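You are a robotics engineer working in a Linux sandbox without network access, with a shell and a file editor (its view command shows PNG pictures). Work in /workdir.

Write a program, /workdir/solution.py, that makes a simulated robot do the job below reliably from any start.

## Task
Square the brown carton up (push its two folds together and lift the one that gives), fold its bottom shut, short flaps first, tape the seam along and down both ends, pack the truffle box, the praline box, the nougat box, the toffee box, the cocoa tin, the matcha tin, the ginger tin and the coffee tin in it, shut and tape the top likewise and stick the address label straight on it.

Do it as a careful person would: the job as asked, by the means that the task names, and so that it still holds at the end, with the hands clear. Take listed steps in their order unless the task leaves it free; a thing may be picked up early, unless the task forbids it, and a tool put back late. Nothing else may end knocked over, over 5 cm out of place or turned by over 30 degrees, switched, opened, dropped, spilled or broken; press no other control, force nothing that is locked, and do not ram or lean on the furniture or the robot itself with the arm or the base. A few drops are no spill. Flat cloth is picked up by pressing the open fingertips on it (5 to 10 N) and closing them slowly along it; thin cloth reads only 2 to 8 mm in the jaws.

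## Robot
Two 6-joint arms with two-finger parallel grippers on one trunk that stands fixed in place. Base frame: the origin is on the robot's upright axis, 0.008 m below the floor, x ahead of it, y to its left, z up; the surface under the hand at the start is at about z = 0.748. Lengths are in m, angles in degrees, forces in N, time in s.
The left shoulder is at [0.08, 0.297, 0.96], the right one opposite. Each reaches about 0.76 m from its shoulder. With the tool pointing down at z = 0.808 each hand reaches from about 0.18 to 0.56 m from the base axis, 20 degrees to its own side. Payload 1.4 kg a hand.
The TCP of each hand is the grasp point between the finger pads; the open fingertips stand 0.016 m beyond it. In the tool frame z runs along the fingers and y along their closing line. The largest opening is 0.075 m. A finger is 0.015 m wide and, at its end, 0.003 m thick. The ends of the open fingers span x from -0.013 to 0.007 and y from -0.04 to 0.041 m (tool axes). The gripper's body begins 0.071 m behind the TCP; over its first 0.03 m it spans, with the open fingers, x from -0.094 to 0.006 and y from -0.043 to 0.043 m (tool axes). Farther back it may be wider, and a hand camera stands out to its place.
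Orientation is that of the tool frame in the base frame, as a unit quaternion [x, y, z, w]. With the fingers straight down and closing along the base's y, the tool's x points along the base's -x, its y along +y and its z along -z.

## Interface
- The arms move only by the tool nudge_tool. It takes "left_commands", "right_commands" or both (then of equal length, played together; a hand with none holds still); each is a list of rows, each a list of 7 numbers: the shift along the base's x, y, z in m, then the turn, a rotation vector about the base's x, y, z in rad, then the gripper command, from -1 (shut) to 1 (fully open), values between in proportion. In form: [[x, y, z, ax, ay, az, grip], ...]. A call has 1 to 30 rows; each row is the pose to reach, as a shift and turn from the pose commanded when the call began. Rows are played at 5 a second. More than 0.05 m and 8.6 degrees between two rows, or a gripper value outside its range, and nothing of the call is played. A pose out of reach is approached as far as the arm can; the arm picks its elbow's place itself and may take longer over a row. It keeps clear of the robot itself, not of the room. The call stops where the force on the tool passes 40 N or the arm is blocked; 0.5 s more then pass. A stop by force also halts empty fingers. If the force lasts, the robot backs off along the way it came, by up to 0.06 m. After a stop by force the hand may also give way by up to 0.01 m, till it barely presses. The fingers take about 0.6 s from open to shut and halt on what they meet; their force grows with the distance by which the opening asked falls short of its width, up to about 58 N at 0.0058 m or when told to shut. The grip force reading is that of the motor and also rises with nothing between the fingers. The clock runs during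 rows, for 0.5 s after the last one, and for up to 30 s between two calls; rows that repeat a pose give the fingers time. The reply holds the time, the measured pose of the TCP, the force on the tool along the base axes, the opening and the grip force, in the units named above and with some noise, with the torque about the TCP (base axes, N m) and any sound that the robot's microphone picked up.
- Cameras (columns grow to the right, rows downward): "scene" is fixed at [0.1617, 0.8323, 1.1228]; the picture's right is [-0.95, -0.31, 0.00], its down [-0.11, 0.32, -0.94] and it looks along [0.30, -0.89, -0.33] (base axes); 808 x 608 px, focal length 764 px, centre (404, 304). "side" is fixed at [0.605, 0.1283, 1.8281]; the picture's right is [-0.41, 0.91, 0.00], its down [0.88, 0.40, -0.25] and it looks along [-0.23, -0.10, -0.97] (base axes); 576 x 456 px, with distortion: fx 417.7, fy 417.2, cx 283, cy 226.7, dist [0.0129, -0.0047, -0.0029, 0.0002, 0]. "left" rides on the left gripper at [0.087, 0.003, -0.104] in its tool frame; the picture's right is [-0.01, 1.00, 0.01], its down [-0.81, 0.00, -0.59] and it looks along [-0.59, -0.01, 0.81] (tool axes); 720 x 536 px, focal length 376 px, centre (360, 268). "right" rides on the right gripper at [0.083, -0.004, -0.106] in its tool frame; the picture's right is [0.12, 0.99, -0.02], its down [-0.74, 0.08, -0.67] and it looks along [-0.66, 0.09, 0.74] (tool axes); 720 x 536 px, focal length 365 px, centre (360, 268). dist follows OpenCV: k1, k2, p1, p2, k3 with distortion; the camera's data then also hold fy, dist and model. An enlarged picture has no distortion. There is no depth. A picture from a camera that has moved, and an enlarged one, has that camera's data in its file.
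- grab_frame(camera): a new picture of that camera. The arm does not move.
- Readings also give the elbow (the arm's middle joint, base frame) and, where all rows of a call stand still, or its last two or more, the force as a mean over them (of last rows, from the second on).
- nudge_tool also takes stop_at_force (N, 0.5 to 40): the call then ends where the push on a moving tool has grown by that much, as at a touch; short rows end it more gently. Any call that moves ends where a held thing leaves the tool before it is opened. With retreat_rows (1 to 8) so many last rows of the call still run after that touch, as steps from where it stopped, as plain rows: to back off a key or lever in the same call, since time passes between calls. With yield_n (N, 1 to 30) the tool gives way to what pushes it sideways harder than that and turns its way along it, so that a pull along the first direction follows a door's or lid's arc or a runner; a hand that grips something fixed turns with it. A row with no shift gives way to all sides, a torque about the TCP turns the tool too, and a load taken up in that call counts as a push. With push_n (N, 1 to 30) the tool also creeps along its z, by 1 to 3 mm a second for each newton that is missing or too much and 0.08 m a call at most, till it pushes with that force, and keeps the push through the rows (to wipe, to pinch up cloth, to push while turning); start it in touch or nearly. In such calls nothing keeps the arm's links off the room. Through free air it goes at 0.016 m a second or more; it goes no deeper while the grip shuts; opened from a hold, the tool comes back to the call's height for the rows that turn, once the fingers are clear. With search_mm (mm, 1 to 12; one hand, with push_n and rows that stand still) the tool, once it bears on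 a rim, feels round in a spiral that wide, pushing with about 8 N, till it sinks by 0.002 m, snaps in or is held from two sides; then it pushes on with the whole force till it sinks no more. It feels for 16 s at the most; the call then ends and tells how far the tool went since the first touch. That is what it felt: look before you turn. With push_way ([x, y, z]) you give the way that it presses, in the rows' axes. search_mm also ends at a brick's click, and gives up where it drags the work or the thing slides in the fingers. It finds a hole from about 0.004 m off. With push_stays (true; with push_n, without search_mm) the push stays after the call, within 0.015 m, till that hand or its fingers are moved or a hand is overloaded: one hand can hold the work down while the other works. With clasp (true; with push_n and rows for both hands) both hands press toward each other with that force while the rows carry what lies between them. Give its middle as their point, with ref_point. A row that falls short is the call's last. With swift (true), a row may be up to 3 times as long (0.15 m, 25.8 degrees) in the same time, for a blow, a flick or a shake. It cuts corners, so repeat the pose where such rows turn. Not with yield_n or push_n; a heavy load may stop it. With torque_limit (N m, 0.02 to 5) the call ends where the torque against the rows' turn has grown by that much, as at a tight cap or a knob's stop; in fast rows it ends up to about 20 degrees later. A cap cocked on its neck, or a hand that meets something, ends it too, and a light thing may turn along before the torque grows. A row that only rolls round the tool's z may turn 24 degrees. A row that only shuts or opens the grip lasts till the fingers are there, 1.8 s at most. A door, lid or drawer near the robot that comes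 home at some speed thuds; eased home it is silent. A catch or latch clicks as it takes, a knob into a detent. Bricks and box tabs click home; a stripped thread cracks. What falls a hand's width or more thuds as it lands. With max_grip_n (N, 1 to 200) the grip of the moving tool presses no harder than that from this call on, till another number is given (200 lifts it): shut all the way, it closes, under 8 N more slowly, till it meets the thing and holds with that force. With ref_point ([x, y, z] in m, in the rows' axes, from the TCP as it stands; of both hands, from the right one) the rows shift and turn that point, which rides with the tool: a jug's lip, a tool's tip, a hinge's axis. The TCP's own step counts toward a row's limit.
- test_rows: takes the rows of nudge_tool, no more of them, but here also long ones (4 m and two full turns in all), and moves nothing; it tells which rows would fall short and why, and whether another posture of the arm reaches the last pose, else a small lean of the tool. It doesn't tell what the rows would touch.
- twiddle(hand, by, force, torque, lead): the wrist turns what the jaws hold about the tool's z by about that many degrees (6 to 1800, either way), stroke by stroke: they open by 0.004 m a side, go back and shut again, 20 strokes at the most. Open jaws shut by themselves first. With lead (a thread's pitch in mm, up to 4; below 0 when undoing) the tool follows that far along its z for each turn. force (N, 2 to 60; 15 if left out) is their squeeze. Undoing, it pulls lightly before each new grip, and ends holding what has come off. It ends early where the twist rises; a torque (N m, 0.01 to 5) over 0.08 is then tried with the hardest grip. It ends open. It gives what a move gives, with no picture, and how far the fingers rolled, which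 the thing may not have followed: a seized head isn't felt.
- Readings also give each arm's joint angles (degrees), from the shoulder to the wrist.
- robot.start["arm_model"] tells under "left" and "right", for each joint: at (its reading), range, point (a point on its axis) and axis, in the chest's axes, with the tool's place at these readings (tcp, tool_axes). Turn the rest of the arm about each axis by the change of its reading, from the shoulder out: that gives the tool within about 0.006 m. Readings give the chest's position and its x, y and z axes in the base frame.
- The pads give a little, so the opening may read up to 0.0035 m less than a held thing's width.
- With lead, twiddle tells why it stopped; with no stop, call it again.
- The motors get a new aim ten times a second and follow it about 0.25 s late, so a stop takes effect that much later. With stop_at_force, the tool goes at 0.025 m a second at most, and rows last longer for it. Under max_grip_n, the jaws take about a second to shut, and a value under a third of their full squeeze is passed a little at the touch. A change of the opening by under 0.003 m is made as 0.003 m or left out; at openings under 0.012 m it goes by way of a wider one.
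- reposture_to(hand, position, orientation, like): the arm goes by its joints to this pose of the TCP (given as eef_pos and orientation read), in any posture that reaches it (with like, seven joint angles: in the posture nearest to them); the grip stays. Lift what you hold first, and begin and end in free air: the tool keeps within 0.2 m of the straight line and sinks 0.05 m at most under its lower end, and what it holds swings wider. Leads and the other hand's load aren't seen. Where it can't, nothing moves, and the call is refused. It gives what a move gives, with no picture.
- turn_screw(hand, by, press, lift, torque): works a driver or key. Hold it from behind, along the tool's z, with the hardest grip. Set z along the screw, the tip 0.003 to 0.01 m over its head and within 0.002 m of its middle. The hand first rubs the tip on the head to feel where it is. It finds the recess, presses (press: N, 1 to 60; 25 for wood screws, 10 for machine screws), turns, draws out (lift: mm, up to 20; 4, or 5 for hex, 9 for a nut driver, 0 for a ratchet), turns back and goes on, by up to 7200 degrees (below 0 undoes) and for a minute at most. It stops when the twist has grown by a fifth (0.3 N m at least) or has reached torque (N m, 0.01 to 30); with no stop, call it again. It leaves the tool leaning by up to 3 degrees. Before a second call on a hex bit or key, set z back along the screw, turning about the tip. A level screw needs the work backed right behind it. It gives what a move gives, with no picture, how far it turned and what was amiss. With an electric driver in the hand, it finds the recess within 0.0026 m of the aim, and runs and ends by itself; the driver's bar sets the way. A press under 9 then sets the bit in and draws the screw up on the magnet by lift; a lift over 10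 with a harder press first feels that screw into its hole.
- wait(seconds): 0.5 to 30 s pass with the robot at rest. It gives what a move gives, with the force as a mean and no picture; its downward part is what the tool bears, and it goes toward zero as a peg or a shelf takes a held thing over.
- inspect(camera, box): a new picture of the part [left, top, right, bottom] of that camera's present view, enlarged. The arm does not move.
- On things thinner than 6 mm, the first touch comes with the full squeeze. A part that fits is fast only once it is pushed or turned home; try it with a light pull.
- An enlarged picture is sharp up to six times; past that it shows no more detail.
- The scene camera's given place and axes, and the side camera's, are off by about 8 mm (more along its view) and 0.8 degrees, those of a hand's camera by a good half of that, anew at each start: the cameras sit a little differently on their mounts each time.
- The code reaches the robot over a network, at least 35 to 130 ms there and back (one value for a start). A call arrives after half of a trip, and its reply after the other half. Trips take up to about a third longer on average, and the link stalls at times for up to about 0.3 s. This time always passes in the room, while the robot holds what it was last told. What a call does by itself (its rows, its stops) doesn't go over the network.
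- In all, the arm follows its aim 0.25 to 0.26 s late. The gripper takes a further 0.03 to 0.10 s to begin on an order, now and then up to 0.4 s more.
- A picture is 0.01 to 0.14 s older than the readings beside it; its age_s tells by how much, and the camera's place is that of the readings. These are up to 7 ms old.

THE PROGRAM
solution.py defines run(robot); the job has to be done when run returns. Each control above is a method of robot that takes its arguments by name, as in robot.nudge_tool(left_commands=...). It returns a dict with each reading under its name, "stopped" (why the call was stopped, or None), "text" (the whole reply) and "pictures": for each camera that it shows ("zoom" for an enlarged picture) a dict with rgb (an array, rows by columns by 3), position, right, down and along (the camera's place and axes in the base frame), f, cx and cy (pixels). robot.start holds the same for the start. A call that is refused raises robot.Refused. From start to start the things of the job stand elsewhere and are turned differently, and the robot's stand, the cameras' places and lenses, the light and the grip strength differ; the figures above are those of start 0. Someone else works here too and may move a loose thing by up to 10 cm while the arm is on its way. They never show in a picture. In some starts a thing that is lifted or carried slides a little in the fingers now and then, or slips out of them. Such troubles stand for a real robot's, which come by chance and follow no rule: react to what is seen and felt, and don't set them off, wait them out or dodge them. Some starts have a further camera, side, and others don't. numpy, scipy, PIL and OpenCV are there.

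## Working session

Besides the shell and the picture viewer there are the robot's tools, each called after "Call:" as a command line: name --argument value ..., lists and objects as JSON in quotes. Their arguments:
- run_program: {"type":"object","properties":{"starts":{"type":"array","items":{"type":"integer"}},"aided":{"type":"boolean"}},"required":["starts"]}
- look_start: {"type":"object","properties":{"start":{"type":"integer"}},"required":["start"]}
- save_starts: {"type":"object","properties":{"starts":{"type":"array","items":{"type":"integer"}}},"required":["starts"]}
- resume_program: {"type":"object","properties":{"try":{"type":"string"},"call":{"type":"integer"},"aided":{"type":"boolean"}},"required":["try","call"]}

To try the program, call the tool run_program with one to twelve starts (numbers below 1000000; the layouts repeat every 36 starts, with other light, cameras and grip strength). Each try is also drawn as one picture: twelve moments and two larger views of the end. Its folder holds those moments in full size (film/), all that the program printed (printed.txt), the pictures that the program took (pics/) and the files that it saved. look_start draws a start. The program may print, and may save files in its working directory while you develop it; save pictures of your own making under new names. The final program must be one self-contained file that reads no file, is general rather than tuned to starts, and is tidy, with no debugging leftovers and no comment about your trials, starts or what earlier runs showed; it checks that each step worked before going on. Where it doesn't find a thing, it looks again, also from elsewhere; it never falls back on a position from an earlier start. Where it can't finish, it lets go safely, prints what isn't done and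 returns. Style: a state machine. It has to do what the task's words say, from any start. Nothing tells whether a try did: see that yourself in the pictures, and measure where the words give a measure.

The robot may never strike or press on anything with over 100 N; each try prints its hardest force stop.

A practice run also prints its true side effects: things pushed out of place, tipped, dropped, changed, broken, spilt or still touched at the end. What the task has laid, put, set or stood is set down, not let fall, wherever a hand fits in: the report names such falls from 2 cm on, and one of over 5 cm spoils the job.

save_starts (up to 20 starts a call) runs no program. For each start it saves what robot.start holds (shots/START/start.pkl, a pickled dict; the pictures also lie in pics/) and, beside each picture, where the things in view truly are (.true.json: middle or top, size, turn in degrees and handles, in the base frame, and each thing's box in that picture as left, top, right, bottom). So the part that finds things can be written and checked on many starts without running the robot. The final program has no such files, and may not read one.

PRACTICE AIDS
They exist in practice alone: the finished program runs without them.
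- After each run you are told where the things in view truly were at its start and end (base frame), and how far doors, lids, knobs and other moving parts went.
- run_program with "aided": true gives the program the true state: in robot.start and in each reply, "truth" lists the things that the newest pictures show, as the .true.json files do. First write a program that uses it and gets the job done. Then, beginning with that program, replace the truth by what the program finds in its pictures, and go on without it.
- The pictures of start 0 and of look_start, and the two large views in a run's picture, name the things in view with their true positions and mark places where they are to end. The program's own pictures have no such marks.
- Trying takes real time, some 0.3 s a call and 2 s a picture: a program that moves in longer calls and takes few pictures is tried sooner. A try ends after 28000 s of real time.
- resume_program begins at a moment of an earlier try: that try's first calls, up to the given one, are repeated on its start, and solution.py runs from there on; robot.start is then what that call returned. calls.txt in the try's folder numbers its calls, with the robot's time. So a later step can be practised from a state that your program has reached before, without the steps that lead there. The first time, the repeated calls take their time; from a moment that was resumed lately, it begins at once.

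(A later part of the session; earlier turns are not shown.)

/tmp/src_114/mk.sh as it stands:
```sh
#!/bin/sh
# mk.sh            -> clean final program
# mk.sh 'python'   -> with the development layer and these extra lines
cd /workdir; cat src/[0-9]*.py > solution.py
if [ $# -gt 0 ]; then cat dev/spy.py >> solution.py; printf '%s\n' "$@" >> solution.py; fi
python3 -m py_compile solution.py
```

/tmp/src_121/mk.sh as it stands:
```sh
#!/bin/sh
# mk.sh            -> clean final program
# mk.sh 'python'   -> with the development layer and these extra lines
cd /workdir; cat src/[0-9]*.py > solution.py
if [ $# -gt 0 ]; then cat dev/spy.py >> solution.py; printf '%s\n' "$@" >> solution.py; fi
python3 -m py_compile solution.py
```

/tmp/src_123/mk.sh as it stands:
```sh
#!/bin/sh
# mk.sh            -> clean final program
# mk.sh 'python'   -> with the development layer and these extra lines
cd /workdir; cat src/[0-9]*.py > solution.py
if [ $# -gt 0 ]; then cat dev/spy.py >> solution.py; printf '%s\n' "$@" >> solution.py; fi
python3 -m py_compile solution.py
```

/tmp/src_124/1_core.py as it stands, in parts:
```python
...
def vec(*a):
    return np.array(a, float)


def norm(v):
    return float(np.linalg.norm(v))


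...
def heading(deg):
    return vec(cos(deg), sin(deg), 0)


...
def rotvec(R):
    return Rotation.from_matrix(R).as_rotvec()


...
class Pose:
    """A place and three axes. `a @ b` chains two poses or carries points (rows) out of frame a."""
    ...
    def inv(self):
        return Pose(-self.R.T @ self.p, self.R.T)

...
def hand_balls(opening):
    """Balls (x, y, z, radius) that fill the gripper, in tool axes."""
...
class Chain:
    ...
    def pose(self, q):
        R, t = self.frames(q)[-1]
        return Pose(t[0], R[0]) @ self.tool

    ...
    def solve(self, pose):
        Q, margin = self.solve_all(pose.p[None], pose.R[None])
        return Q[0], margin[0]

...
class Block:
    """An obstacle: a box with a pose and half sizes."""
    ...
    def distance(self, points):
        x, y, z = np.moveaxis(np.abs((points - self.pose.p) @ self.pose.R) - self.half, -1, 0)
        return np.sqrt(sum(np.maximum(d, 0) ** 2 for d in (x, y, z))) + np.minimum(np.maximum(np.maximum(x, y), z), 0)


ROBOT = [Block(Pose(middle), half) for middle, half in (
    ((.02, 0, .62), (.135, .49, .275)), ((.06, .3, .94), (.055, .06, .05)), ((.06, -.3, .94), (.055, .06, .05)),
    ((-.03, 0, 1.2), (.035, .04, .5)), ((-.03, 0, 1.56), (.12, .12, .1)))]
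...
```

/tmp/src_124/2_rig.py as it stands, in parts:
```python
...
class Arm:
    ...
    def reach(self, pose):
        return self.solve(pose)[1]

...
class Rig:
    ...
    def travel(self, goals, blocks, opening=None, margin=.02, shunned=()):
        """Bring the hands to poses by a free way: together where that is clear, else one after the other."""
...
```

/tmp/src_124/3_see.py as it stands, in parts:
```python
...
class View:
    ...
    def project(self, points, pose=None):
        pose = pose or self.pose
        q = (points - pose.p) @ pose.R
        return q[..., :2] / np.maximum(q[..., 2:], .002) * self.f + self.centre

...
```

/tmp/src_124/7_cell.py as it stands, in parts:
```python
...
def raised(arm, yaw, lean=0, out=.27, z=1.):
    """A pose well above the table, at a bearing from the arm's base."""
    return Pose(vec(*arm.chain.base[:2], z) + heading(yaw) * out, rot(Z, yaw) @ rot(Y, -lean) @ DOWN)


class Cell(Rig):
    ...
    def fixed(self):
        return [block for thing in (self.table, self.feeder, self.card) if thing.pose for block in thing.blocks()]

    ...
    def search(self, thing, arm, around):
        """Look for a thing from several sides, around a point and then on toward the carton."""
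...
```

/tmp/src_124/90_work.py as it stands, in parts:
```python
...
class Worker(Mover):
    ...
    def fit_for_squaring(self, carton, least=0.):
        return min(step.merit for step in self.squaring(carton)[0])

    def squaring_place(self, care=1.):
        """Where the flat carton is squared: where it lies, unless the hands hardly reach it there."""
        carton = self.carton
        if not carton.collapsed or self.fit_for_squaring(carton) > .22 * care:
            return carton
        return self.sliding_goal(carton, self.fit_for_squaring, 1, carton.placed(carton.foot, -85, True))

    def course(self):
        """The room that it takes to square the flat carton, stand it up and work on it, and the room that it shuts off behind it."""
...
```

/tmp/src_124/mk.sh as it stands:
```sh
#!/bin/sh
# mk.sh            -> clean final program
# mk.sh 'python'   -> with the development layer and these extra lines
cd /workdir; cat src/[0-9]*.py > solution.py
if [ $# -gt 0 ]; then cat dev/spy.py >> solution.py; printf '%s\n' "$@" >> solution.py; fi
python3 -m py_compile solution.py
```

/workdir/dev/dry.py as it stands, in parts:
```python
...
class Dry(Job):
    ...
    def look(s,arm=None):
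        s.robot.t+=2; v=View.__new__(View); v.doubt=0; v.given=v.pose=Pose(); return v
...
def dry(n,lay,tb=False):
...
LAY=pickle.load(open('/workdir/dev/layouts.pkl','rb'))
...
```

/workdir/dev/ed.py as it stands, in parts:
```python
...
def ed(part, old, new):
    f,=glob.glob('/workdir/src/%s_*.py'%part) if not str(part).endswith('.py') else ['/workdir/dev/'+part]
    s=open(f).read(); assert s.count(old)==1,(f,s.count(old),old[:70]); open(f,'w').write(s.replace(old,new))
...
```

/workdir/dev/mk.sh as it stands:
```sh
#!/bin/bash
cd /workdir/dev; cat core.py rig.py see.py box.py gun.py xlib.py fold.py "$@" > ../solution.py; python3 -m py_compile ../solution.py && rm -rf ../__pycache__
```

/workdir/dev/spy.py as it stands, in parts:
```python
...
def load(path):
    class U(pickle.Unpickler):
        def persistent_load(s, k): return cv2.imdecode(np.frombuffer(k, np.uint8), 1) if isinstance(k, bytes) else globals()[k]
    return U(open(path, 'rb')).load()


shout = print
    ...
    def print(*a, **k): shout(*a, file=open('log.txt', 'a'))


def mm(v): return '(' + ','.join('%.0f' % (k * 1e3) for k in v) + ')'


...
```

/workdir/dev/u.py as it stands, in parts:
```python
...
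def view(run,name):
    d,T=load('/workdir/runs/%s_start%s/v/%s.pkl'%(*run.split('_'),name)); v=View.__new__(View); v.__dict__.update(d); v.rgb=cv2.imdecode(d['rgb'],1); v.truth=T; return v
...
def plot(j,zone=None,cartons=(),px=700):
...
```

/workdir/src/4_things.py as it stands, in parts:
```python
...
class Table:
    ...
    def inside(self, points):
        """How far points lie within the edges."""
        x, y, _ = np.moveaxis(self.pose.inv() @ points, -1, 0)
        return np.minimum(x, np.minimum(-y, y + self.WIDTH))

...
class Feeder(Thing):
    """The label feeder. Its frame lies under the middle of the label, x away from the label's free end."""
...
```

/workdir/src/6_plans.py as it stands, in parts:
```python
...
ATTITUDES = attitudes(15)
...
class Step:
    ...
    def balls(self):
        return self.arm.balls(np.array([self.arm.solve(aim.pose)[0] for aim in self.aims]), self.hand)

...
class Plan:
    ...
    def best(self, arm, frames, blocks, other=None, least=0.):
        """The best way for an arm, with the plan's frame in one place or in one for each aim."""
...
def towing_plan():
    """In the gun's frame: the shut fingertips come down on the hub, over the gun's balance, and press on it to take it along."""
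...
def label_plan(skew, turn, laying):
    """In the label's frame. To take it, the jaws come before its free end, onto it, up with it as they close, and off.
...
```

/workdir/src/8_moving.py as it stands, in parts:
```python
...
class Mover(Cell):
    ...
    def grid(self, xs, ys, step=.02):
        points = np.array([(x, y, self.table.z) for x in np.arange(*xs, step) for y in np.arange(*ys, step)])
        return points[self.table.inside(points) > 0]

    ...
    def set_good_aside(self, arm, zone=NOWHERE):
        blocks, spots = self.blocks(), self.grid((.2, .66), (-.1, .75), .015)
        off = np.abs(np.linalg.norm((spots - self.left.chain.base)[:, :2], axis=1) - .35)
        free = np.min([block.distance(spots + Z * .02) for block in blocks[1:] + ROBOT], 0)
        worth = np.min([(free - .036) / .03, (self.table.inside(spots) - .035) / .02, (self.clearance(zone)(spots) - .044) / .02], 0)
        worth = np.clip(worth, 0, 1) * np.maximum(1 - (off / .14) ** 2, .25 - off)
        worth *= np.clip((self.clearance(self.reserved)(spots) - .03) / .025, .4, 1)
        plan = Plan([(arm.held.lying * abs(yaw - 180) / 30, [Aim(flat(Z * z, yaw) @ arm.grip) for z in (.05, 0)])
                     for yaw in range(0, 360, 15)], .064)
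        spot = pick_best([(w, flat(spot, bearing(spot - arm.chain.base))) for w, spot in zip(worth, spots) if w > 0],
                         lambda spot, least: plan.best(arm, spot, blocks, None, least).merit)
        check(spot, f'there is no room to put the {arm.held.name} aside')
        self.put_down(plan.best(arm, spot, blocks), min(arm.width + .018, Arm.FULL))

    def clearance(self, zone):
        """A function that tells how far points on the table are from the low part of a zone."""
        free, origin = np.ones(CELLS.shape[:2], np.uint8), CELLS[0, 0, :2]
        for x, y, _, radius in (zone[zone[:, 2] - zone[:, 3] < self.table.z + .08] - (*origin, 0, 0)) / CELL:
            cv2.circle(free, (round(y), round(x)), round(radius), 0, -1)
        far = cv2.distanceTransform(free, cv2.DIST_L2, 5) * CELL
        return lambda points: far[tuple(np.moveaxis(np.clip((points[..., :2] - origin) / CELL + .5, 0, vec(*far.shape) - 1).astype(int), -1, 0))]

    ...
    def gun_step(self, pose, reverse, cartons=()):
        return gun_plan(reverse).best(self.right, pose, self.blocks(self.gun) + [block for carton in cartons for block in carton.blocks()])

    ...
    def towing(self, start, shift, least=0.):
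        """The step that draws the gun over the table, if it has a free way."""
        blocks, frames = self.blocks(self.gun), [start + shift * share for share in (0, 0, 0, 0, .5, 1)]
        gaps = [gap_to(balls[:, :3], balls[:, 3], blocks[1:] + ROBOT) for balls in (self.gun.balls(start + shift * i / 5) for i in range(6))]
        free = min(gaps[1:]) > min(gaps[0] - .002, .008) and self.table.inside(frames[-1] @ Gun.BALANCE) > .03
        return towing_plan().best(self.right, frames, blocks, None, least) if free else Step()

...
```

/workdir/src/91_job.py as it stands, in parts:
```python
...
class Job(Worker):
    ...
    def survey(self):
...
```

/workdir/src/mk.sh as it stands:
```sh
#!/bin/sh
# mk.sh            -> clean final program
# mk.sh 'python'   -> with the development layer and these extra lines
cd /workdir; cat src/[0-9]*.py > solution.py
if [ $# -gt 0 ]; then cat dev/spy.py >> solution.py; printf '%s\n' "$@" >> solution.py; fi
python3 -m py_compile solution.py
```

View /tmp/g.png

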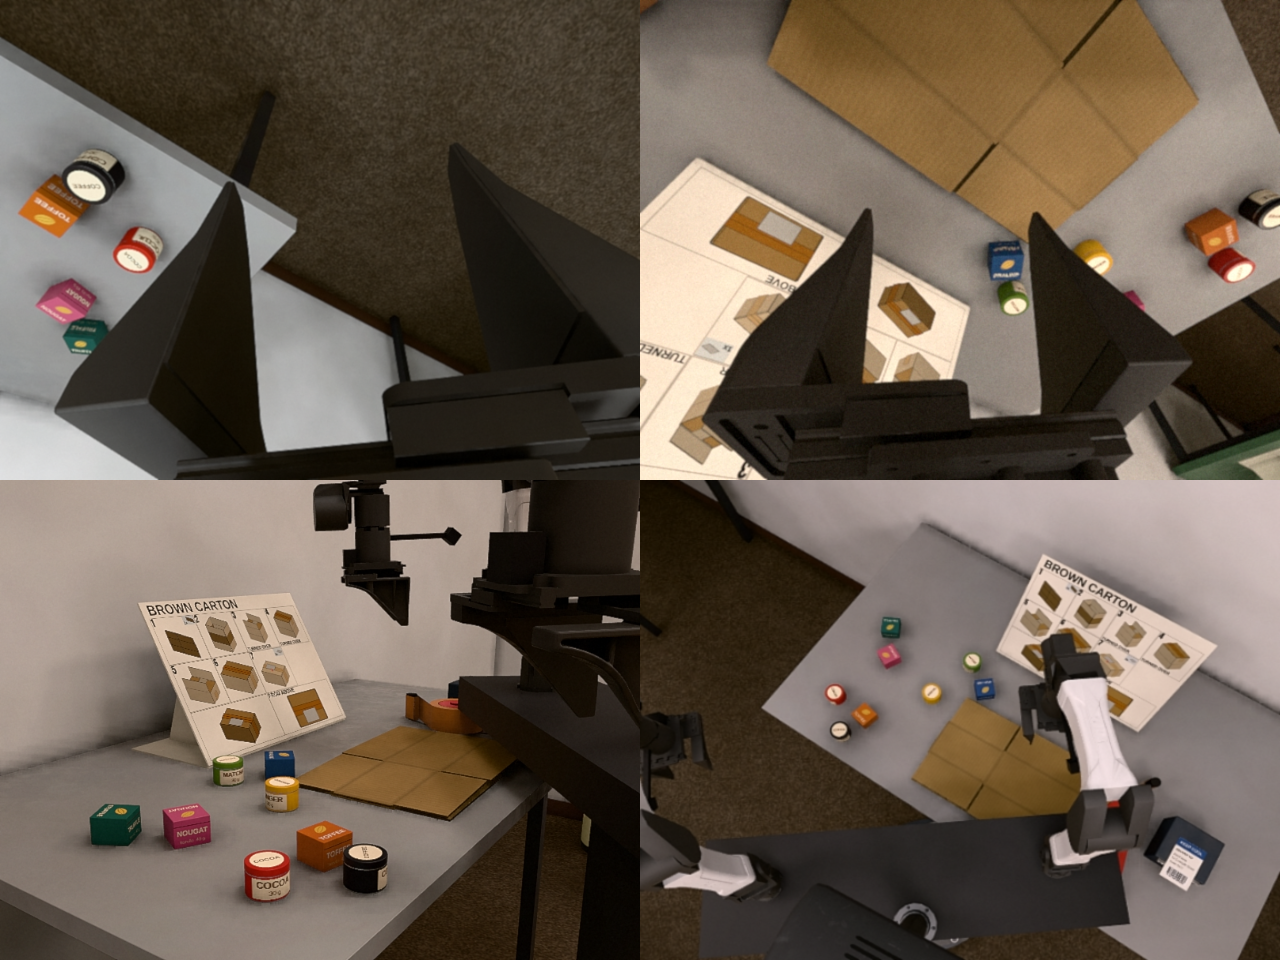

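```bash
cd /workdir && dev/q <<'E'
from dry import *
j=dry(23,LAY[23])
zone=j.course()
sp=j.squaring_place(); print(mm(sp.foot),sp.pose.yaw,j.fit_for_squaring(sp))
grid([plot(j,zone,j.places+[sp],600)],1)
E
```

```text
23 FAIL prepare: there is no room to put the matcha tin aside @['make_room', 'shift_good', 'shift_good', 'set_good_aside'] cpu 15 sim 131 survey:1.0 g g g g g g D g g
(370,-160,748) -85.0 1.0
```

View /tmp/g.png

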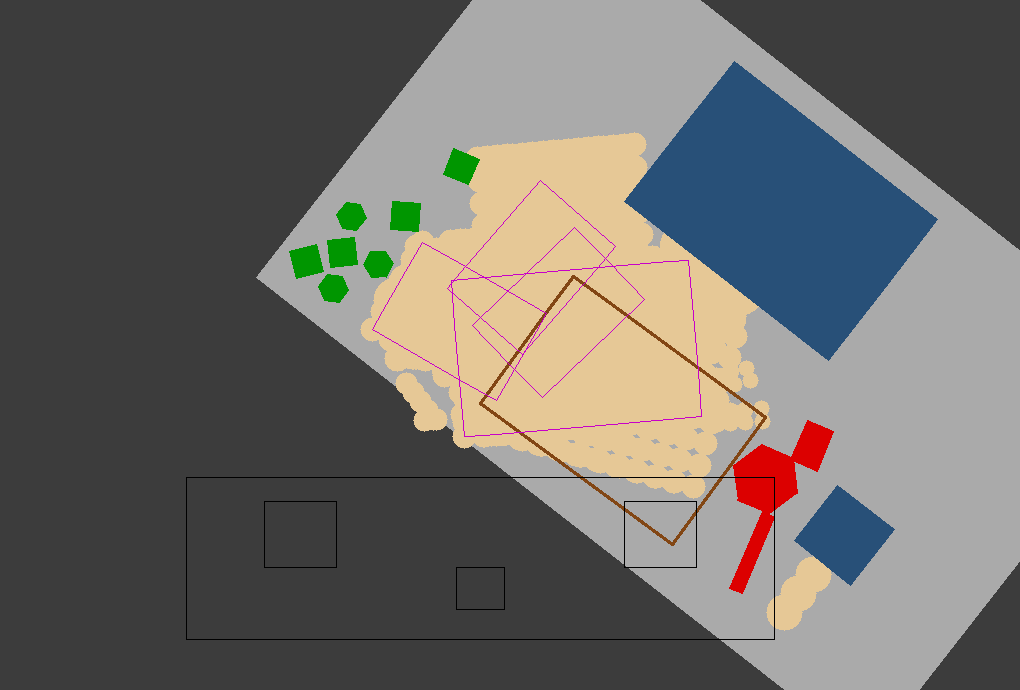

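```bash
cd /workdir && dev/q <<'E'
from ed import *
ed(8,"self.grid((.2, .66), (-.1, .75), .015)","self.grid((.2, .72), (-.1, .75), .015)")
E
dev/q <<'E'
from dry import *
j=dry(23,LAY[23])
print([mm(g.pose.p[:2]) for g in j.goods])
E
sed -n '/^def label_grip/,$p' src/6_plans.py; sed -n '/# the label/,$p' src/90_work.py; grep -n "CELLS =\|CELL =" -A1 src/3_see.py
```

```text
23 FAIL prepare: there is no room to put the matcha tin aside @['make_room', 'shift_good', 'shift_good', 'set_good_aside'] cpu 14 sim 131 survey:1.0 g g g g g g D g g
['(673,32)', '(530,230)', '(590,125)', '(515,290)', '(510,171)', '(365,110)', '(590,215)', '(470,245)']
def label_grip(skew, turn, dip=0):
    """The tool on the label's free end, in the label's frame. The jaws come askew, and bend that end squarely up."""
    return Pose((-.038, 0, 0), rot(Y, dip)) @ tip_at(-X * .008 * abs(sin(skew)), frame(heading(skew), turn * heading(skew + 90)))


@cache
def label_plan(skew, turn, laying):
    """In the label's frame. To take it, the jaws come before its free end, onto it, up with it as they close, and off.

    To lay it, its far end touches first and the jaws come down on an arc about that. The last three aims draw them away.
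    """
    def way(dip):
        arc = [.085 * vec(1 - cos(a), 0, sin(a)) for a in np.linspace(dip + 10, dip / 3, 5)]
        shifts = (arc[0] + Z * .015, *arc, *(arc[-1] + vec(*k) for k in ((-.012, 0, 0), (-.025, 0, .01), (-.025, 0, .04)))) if laying else (
            -X * .035, X * 0, .021 * vec(1 - cos(dip), 0, sin(dip)), Z * .03, vec(-.01, 0, .05), vec(-.04, 0, .08))
        return [Aim(label_grip(skew, turn, dip) + shift) for shift in shifts]

    return Plan(((dip / 120, way(dip)) for dip in range(12, 73 if laying else 61, 4)), .012 if laying else .03)
114:CELL = .005
115:CELLS = np.moveaxis(np.mgrid[20:220, -180:160, :1][..., 0], 0, -1) * CELL
116-
```

```bash
cd /workdir && sed -n '/def labelling/,$p' src/90_work.py; sed -n 112,150p src/3_see.py; dev/q <<'E'
from dry import *
j=dry(23,LAY[23])
arm=j.left; print(arm.held.name, np.round(arm.grip.R,2))
zone=j.course()
blocks, spots = j.blocks(), j.grid((.2, .72), (-.1, .75), .015)
off = np.abs(np.linalg.norm((spots - j.left.chain.base)[:, :2], axis=1) - .35)
free = np.min([block.distance(spots + Z * .02) for block in blocks[1:] + ROBOT], 0)
worth = np.min([(free - .036) / .03, (j.table.inside(spots) - .035) / .02, (j.clearance(zone)(spots) - .044) / .02], 0)
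for s,w,o in zip(spots,worth,off):
    if w>0: print(mm(s[:2]),'%.2f %.2f'%(w,o),end='; ')
E
```

```text
    def labelling(self, carton, least=0.):
        """A merit; the steps that take the label, lay it on a long flap and hold it there; its place on the carton and in the jaws."""
        blocks, best, (left, right) = self.surroundings(), (least,), self.arms
        for skew, turn in product(range(-60, 31, 10), (1, -1)):
            grip = label_grip(skew * turn, turn)
            if right.held and angle(grip.R, right.grip.R) > 1:
                continue
            take = label_plan(skew * turn, turn, False).best(right, self.feeder.pose + Z * Feeder.HEIGHT, blocks + carton.blocks())
            worth = min(take.merit * 1.4, 1) * (1.6 - abs(skew) / 200)
            for place in (flat((0, y, BOARD), yaw) for y, yaw in product((-.04, .04), (180, 0)) if worth > 0):
                lay = label_plan(skew * turn, turn, True).best(right, carton.pose @ place, blocks + carton.blocks(SIDES), None, best[0] / worth)
                if lay.merit > 0:
                    hold = dab_plan(tuple((place @ (X * .035))[:2].round(3))).best(left, carton.pose, blocks, lay.swept)
                    if worth * min(lay.merit, hold.merit) > best[0]:
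                        best = worth * min(lay.merit, hold.merit), take, lay, hold, place, grip
        return best

    def take_label(self, step):
        arm = self.right
        self.aim_camera(arm, self.feeder.pose.p + Z * Feeder.HEIGHT, lambda q: norm(q - arm.solve(step.aims[0].pose)[0]))
        slip = self.confirm(self.feeder, arm)
        near, there, bent, *off = (aim.within(slip) for aim in step.aims)
        self.approach(Step(1, arm, [near, there], step.hand), opening=.036)
        self.go({arm: there}, speed=.04, hold=1)
        check(norm(arm.lag()) < .008, 'the jaws do not get onto the label')
        self.settle(arm, tries=2)
        self.nip(arm, bent)
        self.go({arm: off}, speed=.04, hold=1)

    def stick_label(self, take, lay, hold, place, grip):
        """Take the label from its feeder, lay it on the carton and press it down."""
        left, right = self.arms
        if not right.held:
            self.take_label(take)
            right.held, right.grip = Label('label'), grip
        self.move(right, lay.aims[0].pose + Z * .02)
        self.go({right: lay.aims[0]}, speed=.04, hold=1)
        self.settle(right)
        self.go({right: lay.aims[1:-3]}, speed=.03, hold=1)
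        right.held, right.busy = None, True
        self.dab(hold.aims[0], 6)
        self.jaws(right, .012, hold=3)
        self.go({right: lay.aims[-3:]}, speed=.03)
        self.stand_back(right)
        for along in (.018, 0, -.018, -.038):
            self.back_off({left: Z * .025})
            press = dab_plan(tuple((place @ (X * along))[:2].round(3))).best(left, self.carton.pose, self.surroundings())
            check(press.merit > 0, 'the hand cannot press the label down')
            self.dab(press.aims[0], 6)
        self.back_off({left: Z * .025})
# ---------------------------------------------------------------- seeking things on the table

CELL = .005
CELLS = np.moveaxis(np.mgrid[20:220, -180:160, :1][..., 0], 0, -1) * CELL


def votes(views, colour, height):
    """A map of the table: how much the pictures agree on this colour at this height."""
    points, total, count = CELLS + Z * height, 0, .5
    for view in views:
        pixels = view.project(points)
        seen = view.shows(points, pixels)
        total, count = total + colour.likeness(view.colours(pixels)) * seen, count + seen
    return (total / count).astype(np.float32)


def seek(probes, yaws, allowed=True):
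    """The place, turn and score at which probes (a map, points, a weight) add up to most."""
    best = (None, 0, -np.inf)
    for yaw in yaws:
        score = 0
        for table, points, weight in probes:
            cells = np.rint(np.asarray(points)[:, :2] @ rot(Z, yaw)[:2, :2].T / CELL).astype(int)
            n = np.abs(cells).max()
            kernel = np.zeros((2 * n + 1, 2 * n + 1), np.float32)
            np.add.at(kernel, tuple(cells.T + n), weight / len(cells))
            score = score + cv2.filter2D(table, -1, kernel, borderType=cv2.BORDER_CONSTANT)
        score = np.where(allowed, score, -9)
        cell = np.unravel_index(score.argmax(), score.shape)
        if score[cell] > best[2]:
            best = (CELLS[cell], yaw, float(score[cell]))
    return best


def oblong(x0, x1, y0, y1):
    return np.array([(x0, y0), (x1, y0), (x1, y1), (x0, y1)])


def disc(x, y, radius, n=20):
23 FAIL prepare: there is no room to put the matcha tin aside @['make_room', 'shift_good', 'shift_good', 'set_good_aside'] cpu 14 sim 131 survey:1.0 g g g g g g D g g
matcha tin [[-1. -0.  0.]
 [ 0.  1.  0.]
 [ 0.  0. -1.]]
(620,65) 0.02 0.26; (650,110) 0.06 0.27; (650,125) 0.03 0.27; (650,140) 0.00 0.26; (650,155) 0.02 0.26; (650,170) 0.22 0.25; (650,185) 0.22 0.25; (665,110) 0.41 0.28; (665,125) 0.53 0.28; (665,140) 0.50 0.28; (665,155) 0.51 0.27; (665,170) 0.35 0.27; (680,95) 0.07 0.30; (680,110) 0.53 0.30; (680,125) 1.00 0.29; (680,140) 1.00 0.29; (680,155) 0.48 0.29; (695,95) 0.26 0.32; (695,110) 0.72 0.31; (695,125) 1.18 0.31; (695,140) 0.61 0.30; (695,155) 0.02 0.30; (710,95) 0.44 0.33; (710,110) 0.91 0.33; (710,125) 0.74 0.32; (710,140) 0.15 0.32; 
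```

```bash
cd /workdir; dev/q <<'E'
from dry import *
j=Dry(23,LAY[23]); j.survey(); r=j.right
print(np.degrees(r.chain.limits).round())
for name,blk in (('now',ROBOT[0]),('true',Block(Pose((.02,0,.83)),(.135,.45,.03)))):
  ROBOT[0]=blk
  print(name)
  for turn in (1,-1):
    print(turn,[ '%d:%.2f'%(skew,label_plan(skew*turn,turn,False).best(r,j.feeder.pose+Z*Feeder.HEIGHT,j.fixed()).merit) for skew in range(-60,61,10)])
  print('tow',[ '%d:%.2f'%(a,j.towing(j.gun.pose,heading(a)*.15).merit) for a in range(-80,21,20)], towing_plan().best(r,j.gun.pose,j.fixed()).merit)
  for far in (0,.05,.08,.11,.15,.2): print(far,[ '%d:%.2f/%.2f'%(a,*(j.gun_step(j.gun.pose+heading(a)*far,k).merit for k in (False,True))) for a in range(-80,21,20)])
E
```

```text
[[-148.  173.]
 [ -88.  118.]
 [   2.  175.]
 [ -88.   88.]
 [   2.  178.]
 [-118.  118.]]
now
1 ['-60:-1.00', '-50:-1.00', '-40:-1.00', '-30:-1.00', '-20:-1.00', '-10:-1.00', '0:-1.00', '10:-1.00', '20:0.04', '30:-1.00', '40:-1.00', '50:-1.00', '60:-1.00']
-1 ['-60:-1.00', '-50:-1.00', '-40:-1.00', '-30:-1.00', '-20:-1.00', '-10:-1.00', '0:-1.00', '10:-1.00', '20:-1.00', '30:-1.00', '40:-1.00', '50:-1.00', '60:-1.00']
tow ['-80:-1.00', '-60:-1.00', '-40:-1.00', '-20:-1.00', '0:-1.00', '20:-1.00'] -1.0
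0 ['-80:-1.00/-1.00', '-60:-1.00/-1.00', '-40:-1.00/-1.00', '-20:-1.00/-1.00', '0:-1.00/-1.00', '20:-1.00/-1.00']
0.05 ['-80:-1.00/-1.00', '-60:-1.00/-1.00', '-40:-1.00/-1.00', '-20:-1.00/-1.00', '0:-1.00/-1.00', '20:-1.00/-1.00']
0.08 ['-80:-1.00/-1.00', '-60:-1.00/-1.00', '-40:-1.00/-1.00', '-20:-1.00/-1.00', '0:-1.00/-1.00', '20:-1.00/-1.00']
0.11 ['-80:-1.00/-1.00', '-60:-1.00/-1.00', '-40:-1.00/-1.00', '-20:-1.00/-1.00', '0:-1.00/-1.00', '20:-1.00/-1.00']
0.15 ['-80:-1.00/-1.00', '-60:-1.00/-1.00', '-40:-1.00/-1.00', '-20:-1.00/-1.00', '0:-1.00/-1.00', '20:-1.00/-1.00']
0.2 ['-80:-1.00/-1.00', '-60:-1.00/-1.00', '-40:0.62/-1.00', '-20:-1.00/-1.00', '0:-1.00/-1.00', '20:-1.00/-1.00']
true
1 ['-60:-1.00', '-50:-1.00', '-40:-1.00', '-30:-1.00', '-20:0.02', '-10:0.41', '0:0.55', '10:0.59', '20:0.35', '30:-1.00', '40:-1.00', '50:-1.00', '60:-1.00']
-1 ['-60:-1.00', '-50:-1.00', '-40:-1.00', '-30:-1.00', '-20:-1.00', '-10:-1.00', '0:-1.00', '10:-1.00', '20:-1.00', '30:-1.00', '40:-1.00', '50:-1.00', '60:-1.00']
tow ['-80:-1.00', '-60:-1.00', '-40:0.55', '-20:-1.00', '0:-1.00', '20:-1.00'] 0.6635368337396168
0 ['-80:-1.00/-1.00', '-60:-1.00/-1.00', '-40:-1.00/-1.00', '-20:-1.00/-1.00', '0:-1.00/-1.00', '20:-1.00/-1.00']
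0.05 ['-80:-1.00/-1.00', '-60:-1.00/-1.00', '-40:-1.00/-1.00', '-20:-1.00/-1.00', '0:-1.00/-1.00', '20:-1.00/-1.00']
0.08 ['-80:-1.00/-1.00', '-60:-1.00/-1.00', '-40:-1.00/-1.00', '-20:-1.00/-1.00', '0:-1.00/-1.00', '20:-1.00/-1.00']
0.11 ['-80:-1.00/-1.00', '-60:-1.00/-1.00', '-40:-1.00/-1.00', '-20:-1.00/-1.00', '0:-1.00/-1.00', '20:-1.00/-1.00']
0.15 ['-80:-1.00/-1.00', '-60:-1.00/-1.00', '-40:-1.00/-1.00', '-20:-1.00/-1.00', '0:-1.00/-1.00', '20:-1.00/-1.00']
0.2 ['-80:-1.00/-1.00', '-60:-1.00/-1.00', '-40:0.62/-1.00', '-20:0.43/-1.00', '0:-1.00/-1.00', '20:-1.00/-1.00']
```

```bash
cd /workdir && cat > /tmp/hook.py <<'E'
def HOOK(job):
    arm = job.right; job.state = None
    blk = Block(Pose((.02, 0, .83)), (.135, .45, .03))
    rng = np.random.default_rng(0); out = []; shown = 0
    job.travel({arm: raised(arm, -70, 0, .33, 1.)}, [Block(Pose((.3, 0, .745)), (.7, .9, .11))], .03)
    while len(out) < 70:
        R = ATTITUDES[rng.integers(len(ATTITUDES))]
        if R[2, 2] > -.5: continue
        a = rng.uniform(-120, -20); z = rng.uniform(.79, .9)
        ps = [Pose(vec(.06, -.3, z) + heading(a) * d, R) for d in np.arange(.36, .1, -.004)]
        ok = list(takewhile(lambda p: arm.reach(p) > 3, ps))
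        def gap(p):
            c, r = arm.chain.balls(arm.solve(p)[0], hand_balls(.03)); g = (blk.distance(c[0]) - r)[3:]; return g.min(), int(g.argmin()) + 3 - len(arm.chain.link), c[0][g.argmin() + 3]
        ok = [p for p in ok if -.04 < gap(p)[0] < .07][:30]
        if len(ok) < 10 or gap(ok[0])[0] < .05 or gap(ok[-1])[0] > -.01: continue
        rows = [[*map(float, p.p - arm.command.p), *map(float, rotvec(p.R @ arm.command.R.T)), -.2] for p in ok]
        try: t = job.robot.test_rows(right_commands=rows)['text']
        except job.robot.Refused as e: t = str(e)
        if shown < 3: shout(t[:700]); shown += 1
        out.append((t, [(p.p, p.R, *gap(p)) for p in ok]))
    pickle.dump(out, open('probe.pkl', 'wb'))
    for yaw, lean, o in ((-70, 0, .3), (-100, 0, .3), (-100, -15, .3), (-50, -15, .3), (-75, -20, .33)):
        try: job.travel({arm: raised(arm, yaw, lean, o, 1.)}, [Block(Pose((.3, 0, .745)), (.7, .9, .11))], .075); job.look(arm)
        except Trouble as e: shout(e)
E
src/mk.sh "$(cat /tmp/hook.py)"
```

```text
(no output)
```

Call:
run_program --starts '[23]' --aided true

```text
start 23: the program ran to its end; ended at 15 s after 75 calls; force stops 0; side effects: none; picture: runs/131_start23/film.png
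truly, at the start (base frame, m): brown carton middle [0.325, -0.17, 0.741], turned -127.0 degrees; truffle box middle [0.712, 0.026, 0.757], turned 81.0 degrees; brown carton inside top [0.289, -0.143, 0.823], turned -127.0 degrees; praline box middle [0.51, -0.202, 0.757], turned 93.0 degrees; nougat box middle [0.625, 0.035, 0.757], turned 25.0 degrees; toffee box middle [0.46, 0.103, 0.757], turned -140.0 degrees; cocoa tin middle [0.524, 0.174, 0.758], turned -158.0 degrees; matcha tin middle [0.589, -0.178, 0.758], turned -147.0 degrees; ginger tin middle [0.507, -0.068, 0.758], turned 133.0 degrees; coffee tin middle [0.421, 0.164, 0.758], turned -91.0 degrees; address label middle [0.033, -0.586, 0.814], turned -128.0 degrees; brown carton back top flap middle [0.303, -0.352, 0.75], turned to 0.0 degrees (shut 90.0, open 0.0); brown carton back wall middle [0.23, -0.298, 0.75], turned to 178.0 degrees (shut 90.0, open 0.0); brown carton front top flap middle [0.399, -0.224, 0.741], turned to 0.0 degrees (shut 90.0, open 0.0); brown carton left top flap middle [0.416, -0.193, 0.748], turned to 0.0 degrees (shut 90.0, open 0.0); brown carton back bottom flap middle [0.157, -0.244, 0.75], turned to 0.0 degrees (shut 90.0, open 0.0)
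truly, at the end (base frame, m): brown carton middle [0.325, -0.17, 0.741], turned -127.0 degrees; truffle box middle [0.712, 0.026, 0.757], turned 81.0 degrees; brown carton inside top [0.289, -0.143, 0.823], turned -127.0 degrees; praline box middle [0.51, -0.202, 0.757], turned 93.0 degrees; nougat box middle [0.625, 0.035, 0.757], turned 25.0 degrees; toffee box middle [0.46, 0.103, 0.757], turned -140.0 degrees; cocoa tin middle [0.524, 0.174, 0.758], turned -158.0 degrees; matcha tin middle [0.589, -0.178, 0.758], turned -147.0 degrees; ginger tin middle [0.507, -0.068, 0.758], turned 133.0 degrees; coffee tin middle [0.421, 0.164, 0.758], turned -91.0 degrees; address label middle [0.033, -0.586, 0.814], turned -128.0 degrees; label feeder middle [0.058, -0.606, 0.777], turned -128.0 degrees; red tape gun middle [0.115, -0.47, 0.768], turned -23.0 degrees; brown carton right bottom flap middle [0.139, -0.274, 0.744], turned to -0.0 degrees (shut 90.0, open 0.0); brown carton back wall middle [0.23, -0.298, 0.75], turned to 178.0 degrees (shut 90.0, open 0.0); brown carton back top flap middle [0.303, -0.352, 0.75], turned to 0.0 degrees (shut 90.0, open 0.0)
truly, parts that move: brown carton back top flap turns from 90 (shut) to 0 (open) degrees: 0 at the start, 0 to 0 on the way, 0 at the end; brown carton back wall turns from 90 (shut) to 0 (open) degrees: 178 at the start, 178 to 178 on the way, 178 at the end; brown carton front top flap turns from 90 (shut) to 0 (open) degrees: 0 at the start, 0 to 0 on the way, 0 at the end; brown carton left top flap turns from 90 (shut) to 0 (open) degrees: 0 at the start, 0 to 0 on the way, 0 at the end; brown carton back bottom flap turns from 90 (shut) to 0 (open) degrees: 0 at the start, 0 to 0 on the way, 0 at the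 end; brown carton right bottom flap turns from 90 (shut) to 0 (open) degrees: -0 at the start, -0 to -0 on the way, -0 at the end; brown carton right top flap turns from 90 (shut) to 0 (open) degrees: -0 at the start, -0 to -0 on the way, -0 at the end
right hand would fall short: row 28, 29, 30 (row 28: the arm would meet the robot's body; short by 0.004 m and 0.0 degrees; no clear posture reaches the last pose from here; it does with the tool turned by [5.0, 10.0, 10.0] degrees about the base axes)
right hand would fall short: row 26, 27, 28, 29 (row 26: the arm would meet the robot's body; short by 0.006 m and 0.0 degrees; no clear posture reaches the last pose from here; it does with the tool turned by [12.0, 5.0, -7.0] degrees about the base axes)
right hand would fall short: row 24, 25, 26, 27, 28, 29, 30 (row 24: the arm would meet the robot's body; short by 0.004 m and 0.0 degrees; no clear posture reaches the last pose from here; it does with the tool turned by [22.0, -2.0, -20.0] degrees about the base axes)
the right hand does not reach [ 0.008 -0.595  1.   ]
the right hand does not reach [ 0.253 -0.53   1.   ]
the right hand does not reach [ 0.145 -0.619  1.   ]
done 0 {} 5
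```

```bash
cd /workdir && dev/q <<'E'
from u import *
import re
out=pickle.load(open('/workdir/runs/131_start23/probe.pkl','rb'))
L=[]
for t,rows in out:
    m=re.search(r'\(row (\d+): ([^;]*)',t)
    if not m: print('none',rows[-1][2:]); continue
    i=int(m[1])-1; p,R,g,k,c=rows[i]
    L.append((k,'%d g%.0f %s%s'%(k,g*1e3,mm(c),'' if 'body' in m[2] else m[2])))
print('; '.join(s for k,s in sorted(L)))
print(len(hand_balls(0)))
ims=[]
for n in sorted(os.listdir('/workdir/runs/131_start23/v')):
    v=view('131_23',n[:-4]); im=v.rgb[:,:,::-1].copy()
    for blk in [Block(Pose((.02, 0, .83)), (.135, .45, .03))]:
        C=blk.pose@(np.array(list(product((1,-1),repeat=3)))*blk.half)
        for a in C:
            for b in C:
                if (np.abs(a-b)>1e-6).sum()==1:
                    for p in np.linspace(a,b,80):
                        if (v.pose.inv()@p)[2]>.03:
                            uv=v.project(p[None])[0]; cv2.circle(im,(int(uv[0]),int(uv[1])),1,(0,255,0),-1)
    ims.append(im)
grid(ims,2)
E
```

```text
none (np.float64(-0.01310297844828197), 25, array([ 0.056, -0.449,  0.861]))
none (np.float64(-0.01170151755981229), 15, array([-0.006, -0.451,  0.859]))
1 g-20 (29,-435,840); 1 g-21 (-31,-434,840); 2 g0 (160,-449,826); 2 g9 (169,-405,833); 3 g-15 (131,-437,850); 3 g-16 (-30,-434,849); 3 g-18 (141,-437,847); 3 g-19 (12,-436,815); 3 g-21 (131,-434,820); 4 g-13 (147,-441,854); 5 g5 (167,-428,855); 6 g-22 (31,-435,844); 6 g5 (164,-334,792); 7 g-12 (150,-442,824); 7 g-14 (147,-440,853); 7 g-22 (71,-435,843); 7 g-23 (42,-434,833); 7 g1 (163,-382,862); 7 g5 (167,-413,859); 8 g-0 (165,-328,859); 8 g-21 (136,-439,838); 9 g-24 (93,-436,834); 10 g-22 (-5,-438,816); 11 g-17 (125,-443,820); 11 g-19 (131,-441,821); 11 g-22 (1,-438,830); 11 g3 (168,-412,854); 11 g8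 (171,-404,869); 12 g-1 (155,-462,832); 13 g-17 (77,-446,804); 16 g-16 (135,-447,844); 16 g-8 (92,-455,859); 16 g5 (171,-317,867); 16 g6 (170,-337,871); 16 g8 (176,-335,860); 17 g-13 (155,-446,850); 18 g-17 (145,-447,841); 18 g-18 (121,-444,804); 18 g10 (179,-343,835); 18 g8 (177,-299,854); 19 g-13 (156,-450,850); 19 g-21 (-95,-439,853); 20 g-1 (168,-447,801); 21 g-8 (155,-456,845); 25 g-14 (145,-448,860); 25 g6 (175,-441,850); 26 g-1 (176,-446,868); 26 g-17 (159,-451,865); 26 g-26 (-55,-447,828); 26 g-5 (-39,-467,863); 26 g-9 (169,-425,861); 26 g69 (-102,-542,863)joint 4 at its end (1 is at the shoulder); 27 g-17 (136,-452,795); 27 g-24 (154,-449,829); 27 g-26 (133,-447,809); 28 g-16 (152,-445,867); 28 g-6 (171,-455,837); 30 g-10 (158,-445,872); 30 g-7 (150,-446,876); 31 g5 (182,-344,867); 31 g8 (186,-325,840); 34 g-1 (173,-276,858); 34 g-14 (160,-451,804); 34 g-14 (7,-436,865); 34 g-22 (152,-437,856); 34 g-33 (-9,-436,838); 34 g-4 (170,-419,833); 34 g-6 (168,-274,844)
39
```

View /tmp/g.png

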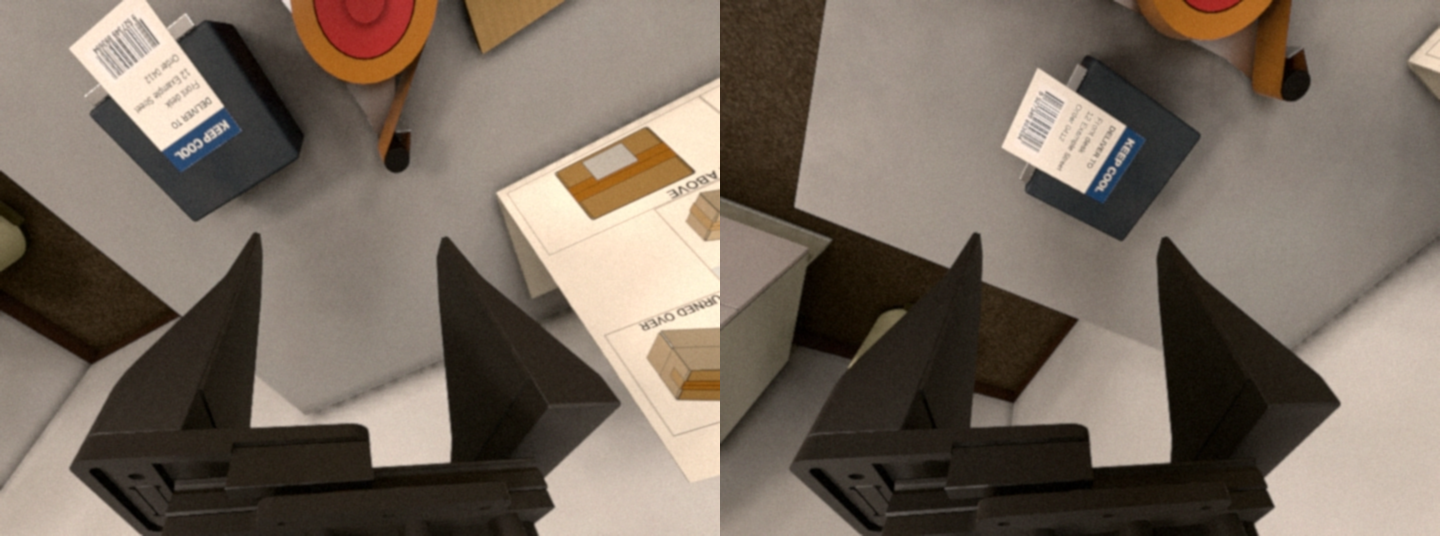

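```bash
cd /workdir && dev/q <<'E'
from dry import *
j=Dry(23,LAY[23]); j.survey(); r=j.right
for name,blk in (('a',Block(Pose((.02,0,.62)),(.135,.445,.275))),('b',Block(Pose((.02,0,.62)),(.135,.44,.255))),('c',Block(Pose((.02,0,.62)),(.135,.44,.275)))):
  ROBOT[0]=blk
  print(name)
  for turn in (1,):
    print(turn,[ '%d:%.2f'%(skew,label_plan(skew*turn,turn,False).best(r,j.feeder.pose+Z*Feeder.HEIGHT,j.fixed()).merit) for skew in range(-30,41,10)])
  print('tow',[ '%d:%.2f'%(a,j.towing(j.gun.pose,heading(a)*.2).merit) for a in range(-50,-19,5)], towing_plan().best(r,j.gun.pose,j.fixed()).merit)
  for far in (.15,.18,.21,.24): print(far,[ '%d:%.2f/%.2f'%(a,*(j.gun_step(j.gun.pose+heading(a)*far,k).merit for k in (False,True))) for a in range(-50,-19,10)])
E
```

```text
a
1 ['-30:-1.00', '-20:-1.00', '-10:0.25', '0:0.55', '10:0.59', '20:0.35', '30:-1.00', '40:-1.00']
tow ['-50:0.78', '-45:0.78', '-40:0.78', '-35:0.78', '-30:0.78', '-25:0.63', '-20:0.66'] 0.7841410267695852
0.15 ['-50:-1.00/-1.00', '-40:-1.00/-1.00', '-30:0.88/-1.00', '-20:-1.00/-1.00']
0.18 ['-50:0.30/-1.00', '-40:0.59/-1.00', '-30:0.88/-1.00', '-20:0.30/-1.00']
0.21 ['-50:0.55/-1.00', '-40:0.61/-1.00', '-30:0.87/-1.00', '-20:0.88/-1.00']
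0.24 ['-50:0.55/-1.00', '-40:0.60/-1.00', '-30:0.87/-1.00', '-20:0.87/-1.00']
b
1 ['-30:-1.00', '-20:0.32', '-10:0.53', '0:0.55', '10:0.59', '20:0.35', '30:-1.00', '40:-1.00']
tow ['-50:-1.00', '-45:0.97', '-40:0.97', '-35:0.97', '-30:0.97', '-25:0.97', '-20:0.97'] 0.9664998131009734
0.15 ['-50:-1.00/-1.00', '-40:-1.00/-1.00', '-30:0.88/-1.00', '-20:-1.00/-1.00']
0.18 ['-50:0.30/-1.00', '-40:0.59/-1.00', '-30:0.88/-1.00', '-20:0.64/-1.00']
0.21 ['-50:0.55/-1.00', '-40:0.61/-1.00', '-30:0.87/-1.00', '-20:0.88/-1.00']
0.24 ['-50:0.55/-1.00', '-40:0.60/-1.00', '-30:0.87/-1.00', '-20:0.87/-1.00']
c
1 ['-30:-1.00', '-20:-1.00', '-10:0.25', '0:0.55', '10:0.59', '20:0.35', '30:-1.00', '40:-1.00']
tow ['-50:-1.00', '-45:0.83', '-40:0.83', '-35:0.83', '-30:0.83', '-25:0.79', '-20:0.79'] 0.8746122827830192
0.15 ['-50:-1.00/-1.00', '-40:-1.00/-1.00', '-30:0.88/-1.00', '-20:-1.00/-1.00']
0.18 ['-50:0.30/-1.00', '-40:0.59/-1.00', '-30:0.88/-1.00', '-20:0.64/-1.00']
0.21 ['-50:0.55/-1.00', '-40:0.61/-1.00', '-30:0.87/-1.00', '-20:0.88/-1.00']
0.24 ['-50:0.55/-1.00', '-40:0.60/-1.00', '-30:0.87/-1.00', '-20:0.87/-1.00']
```

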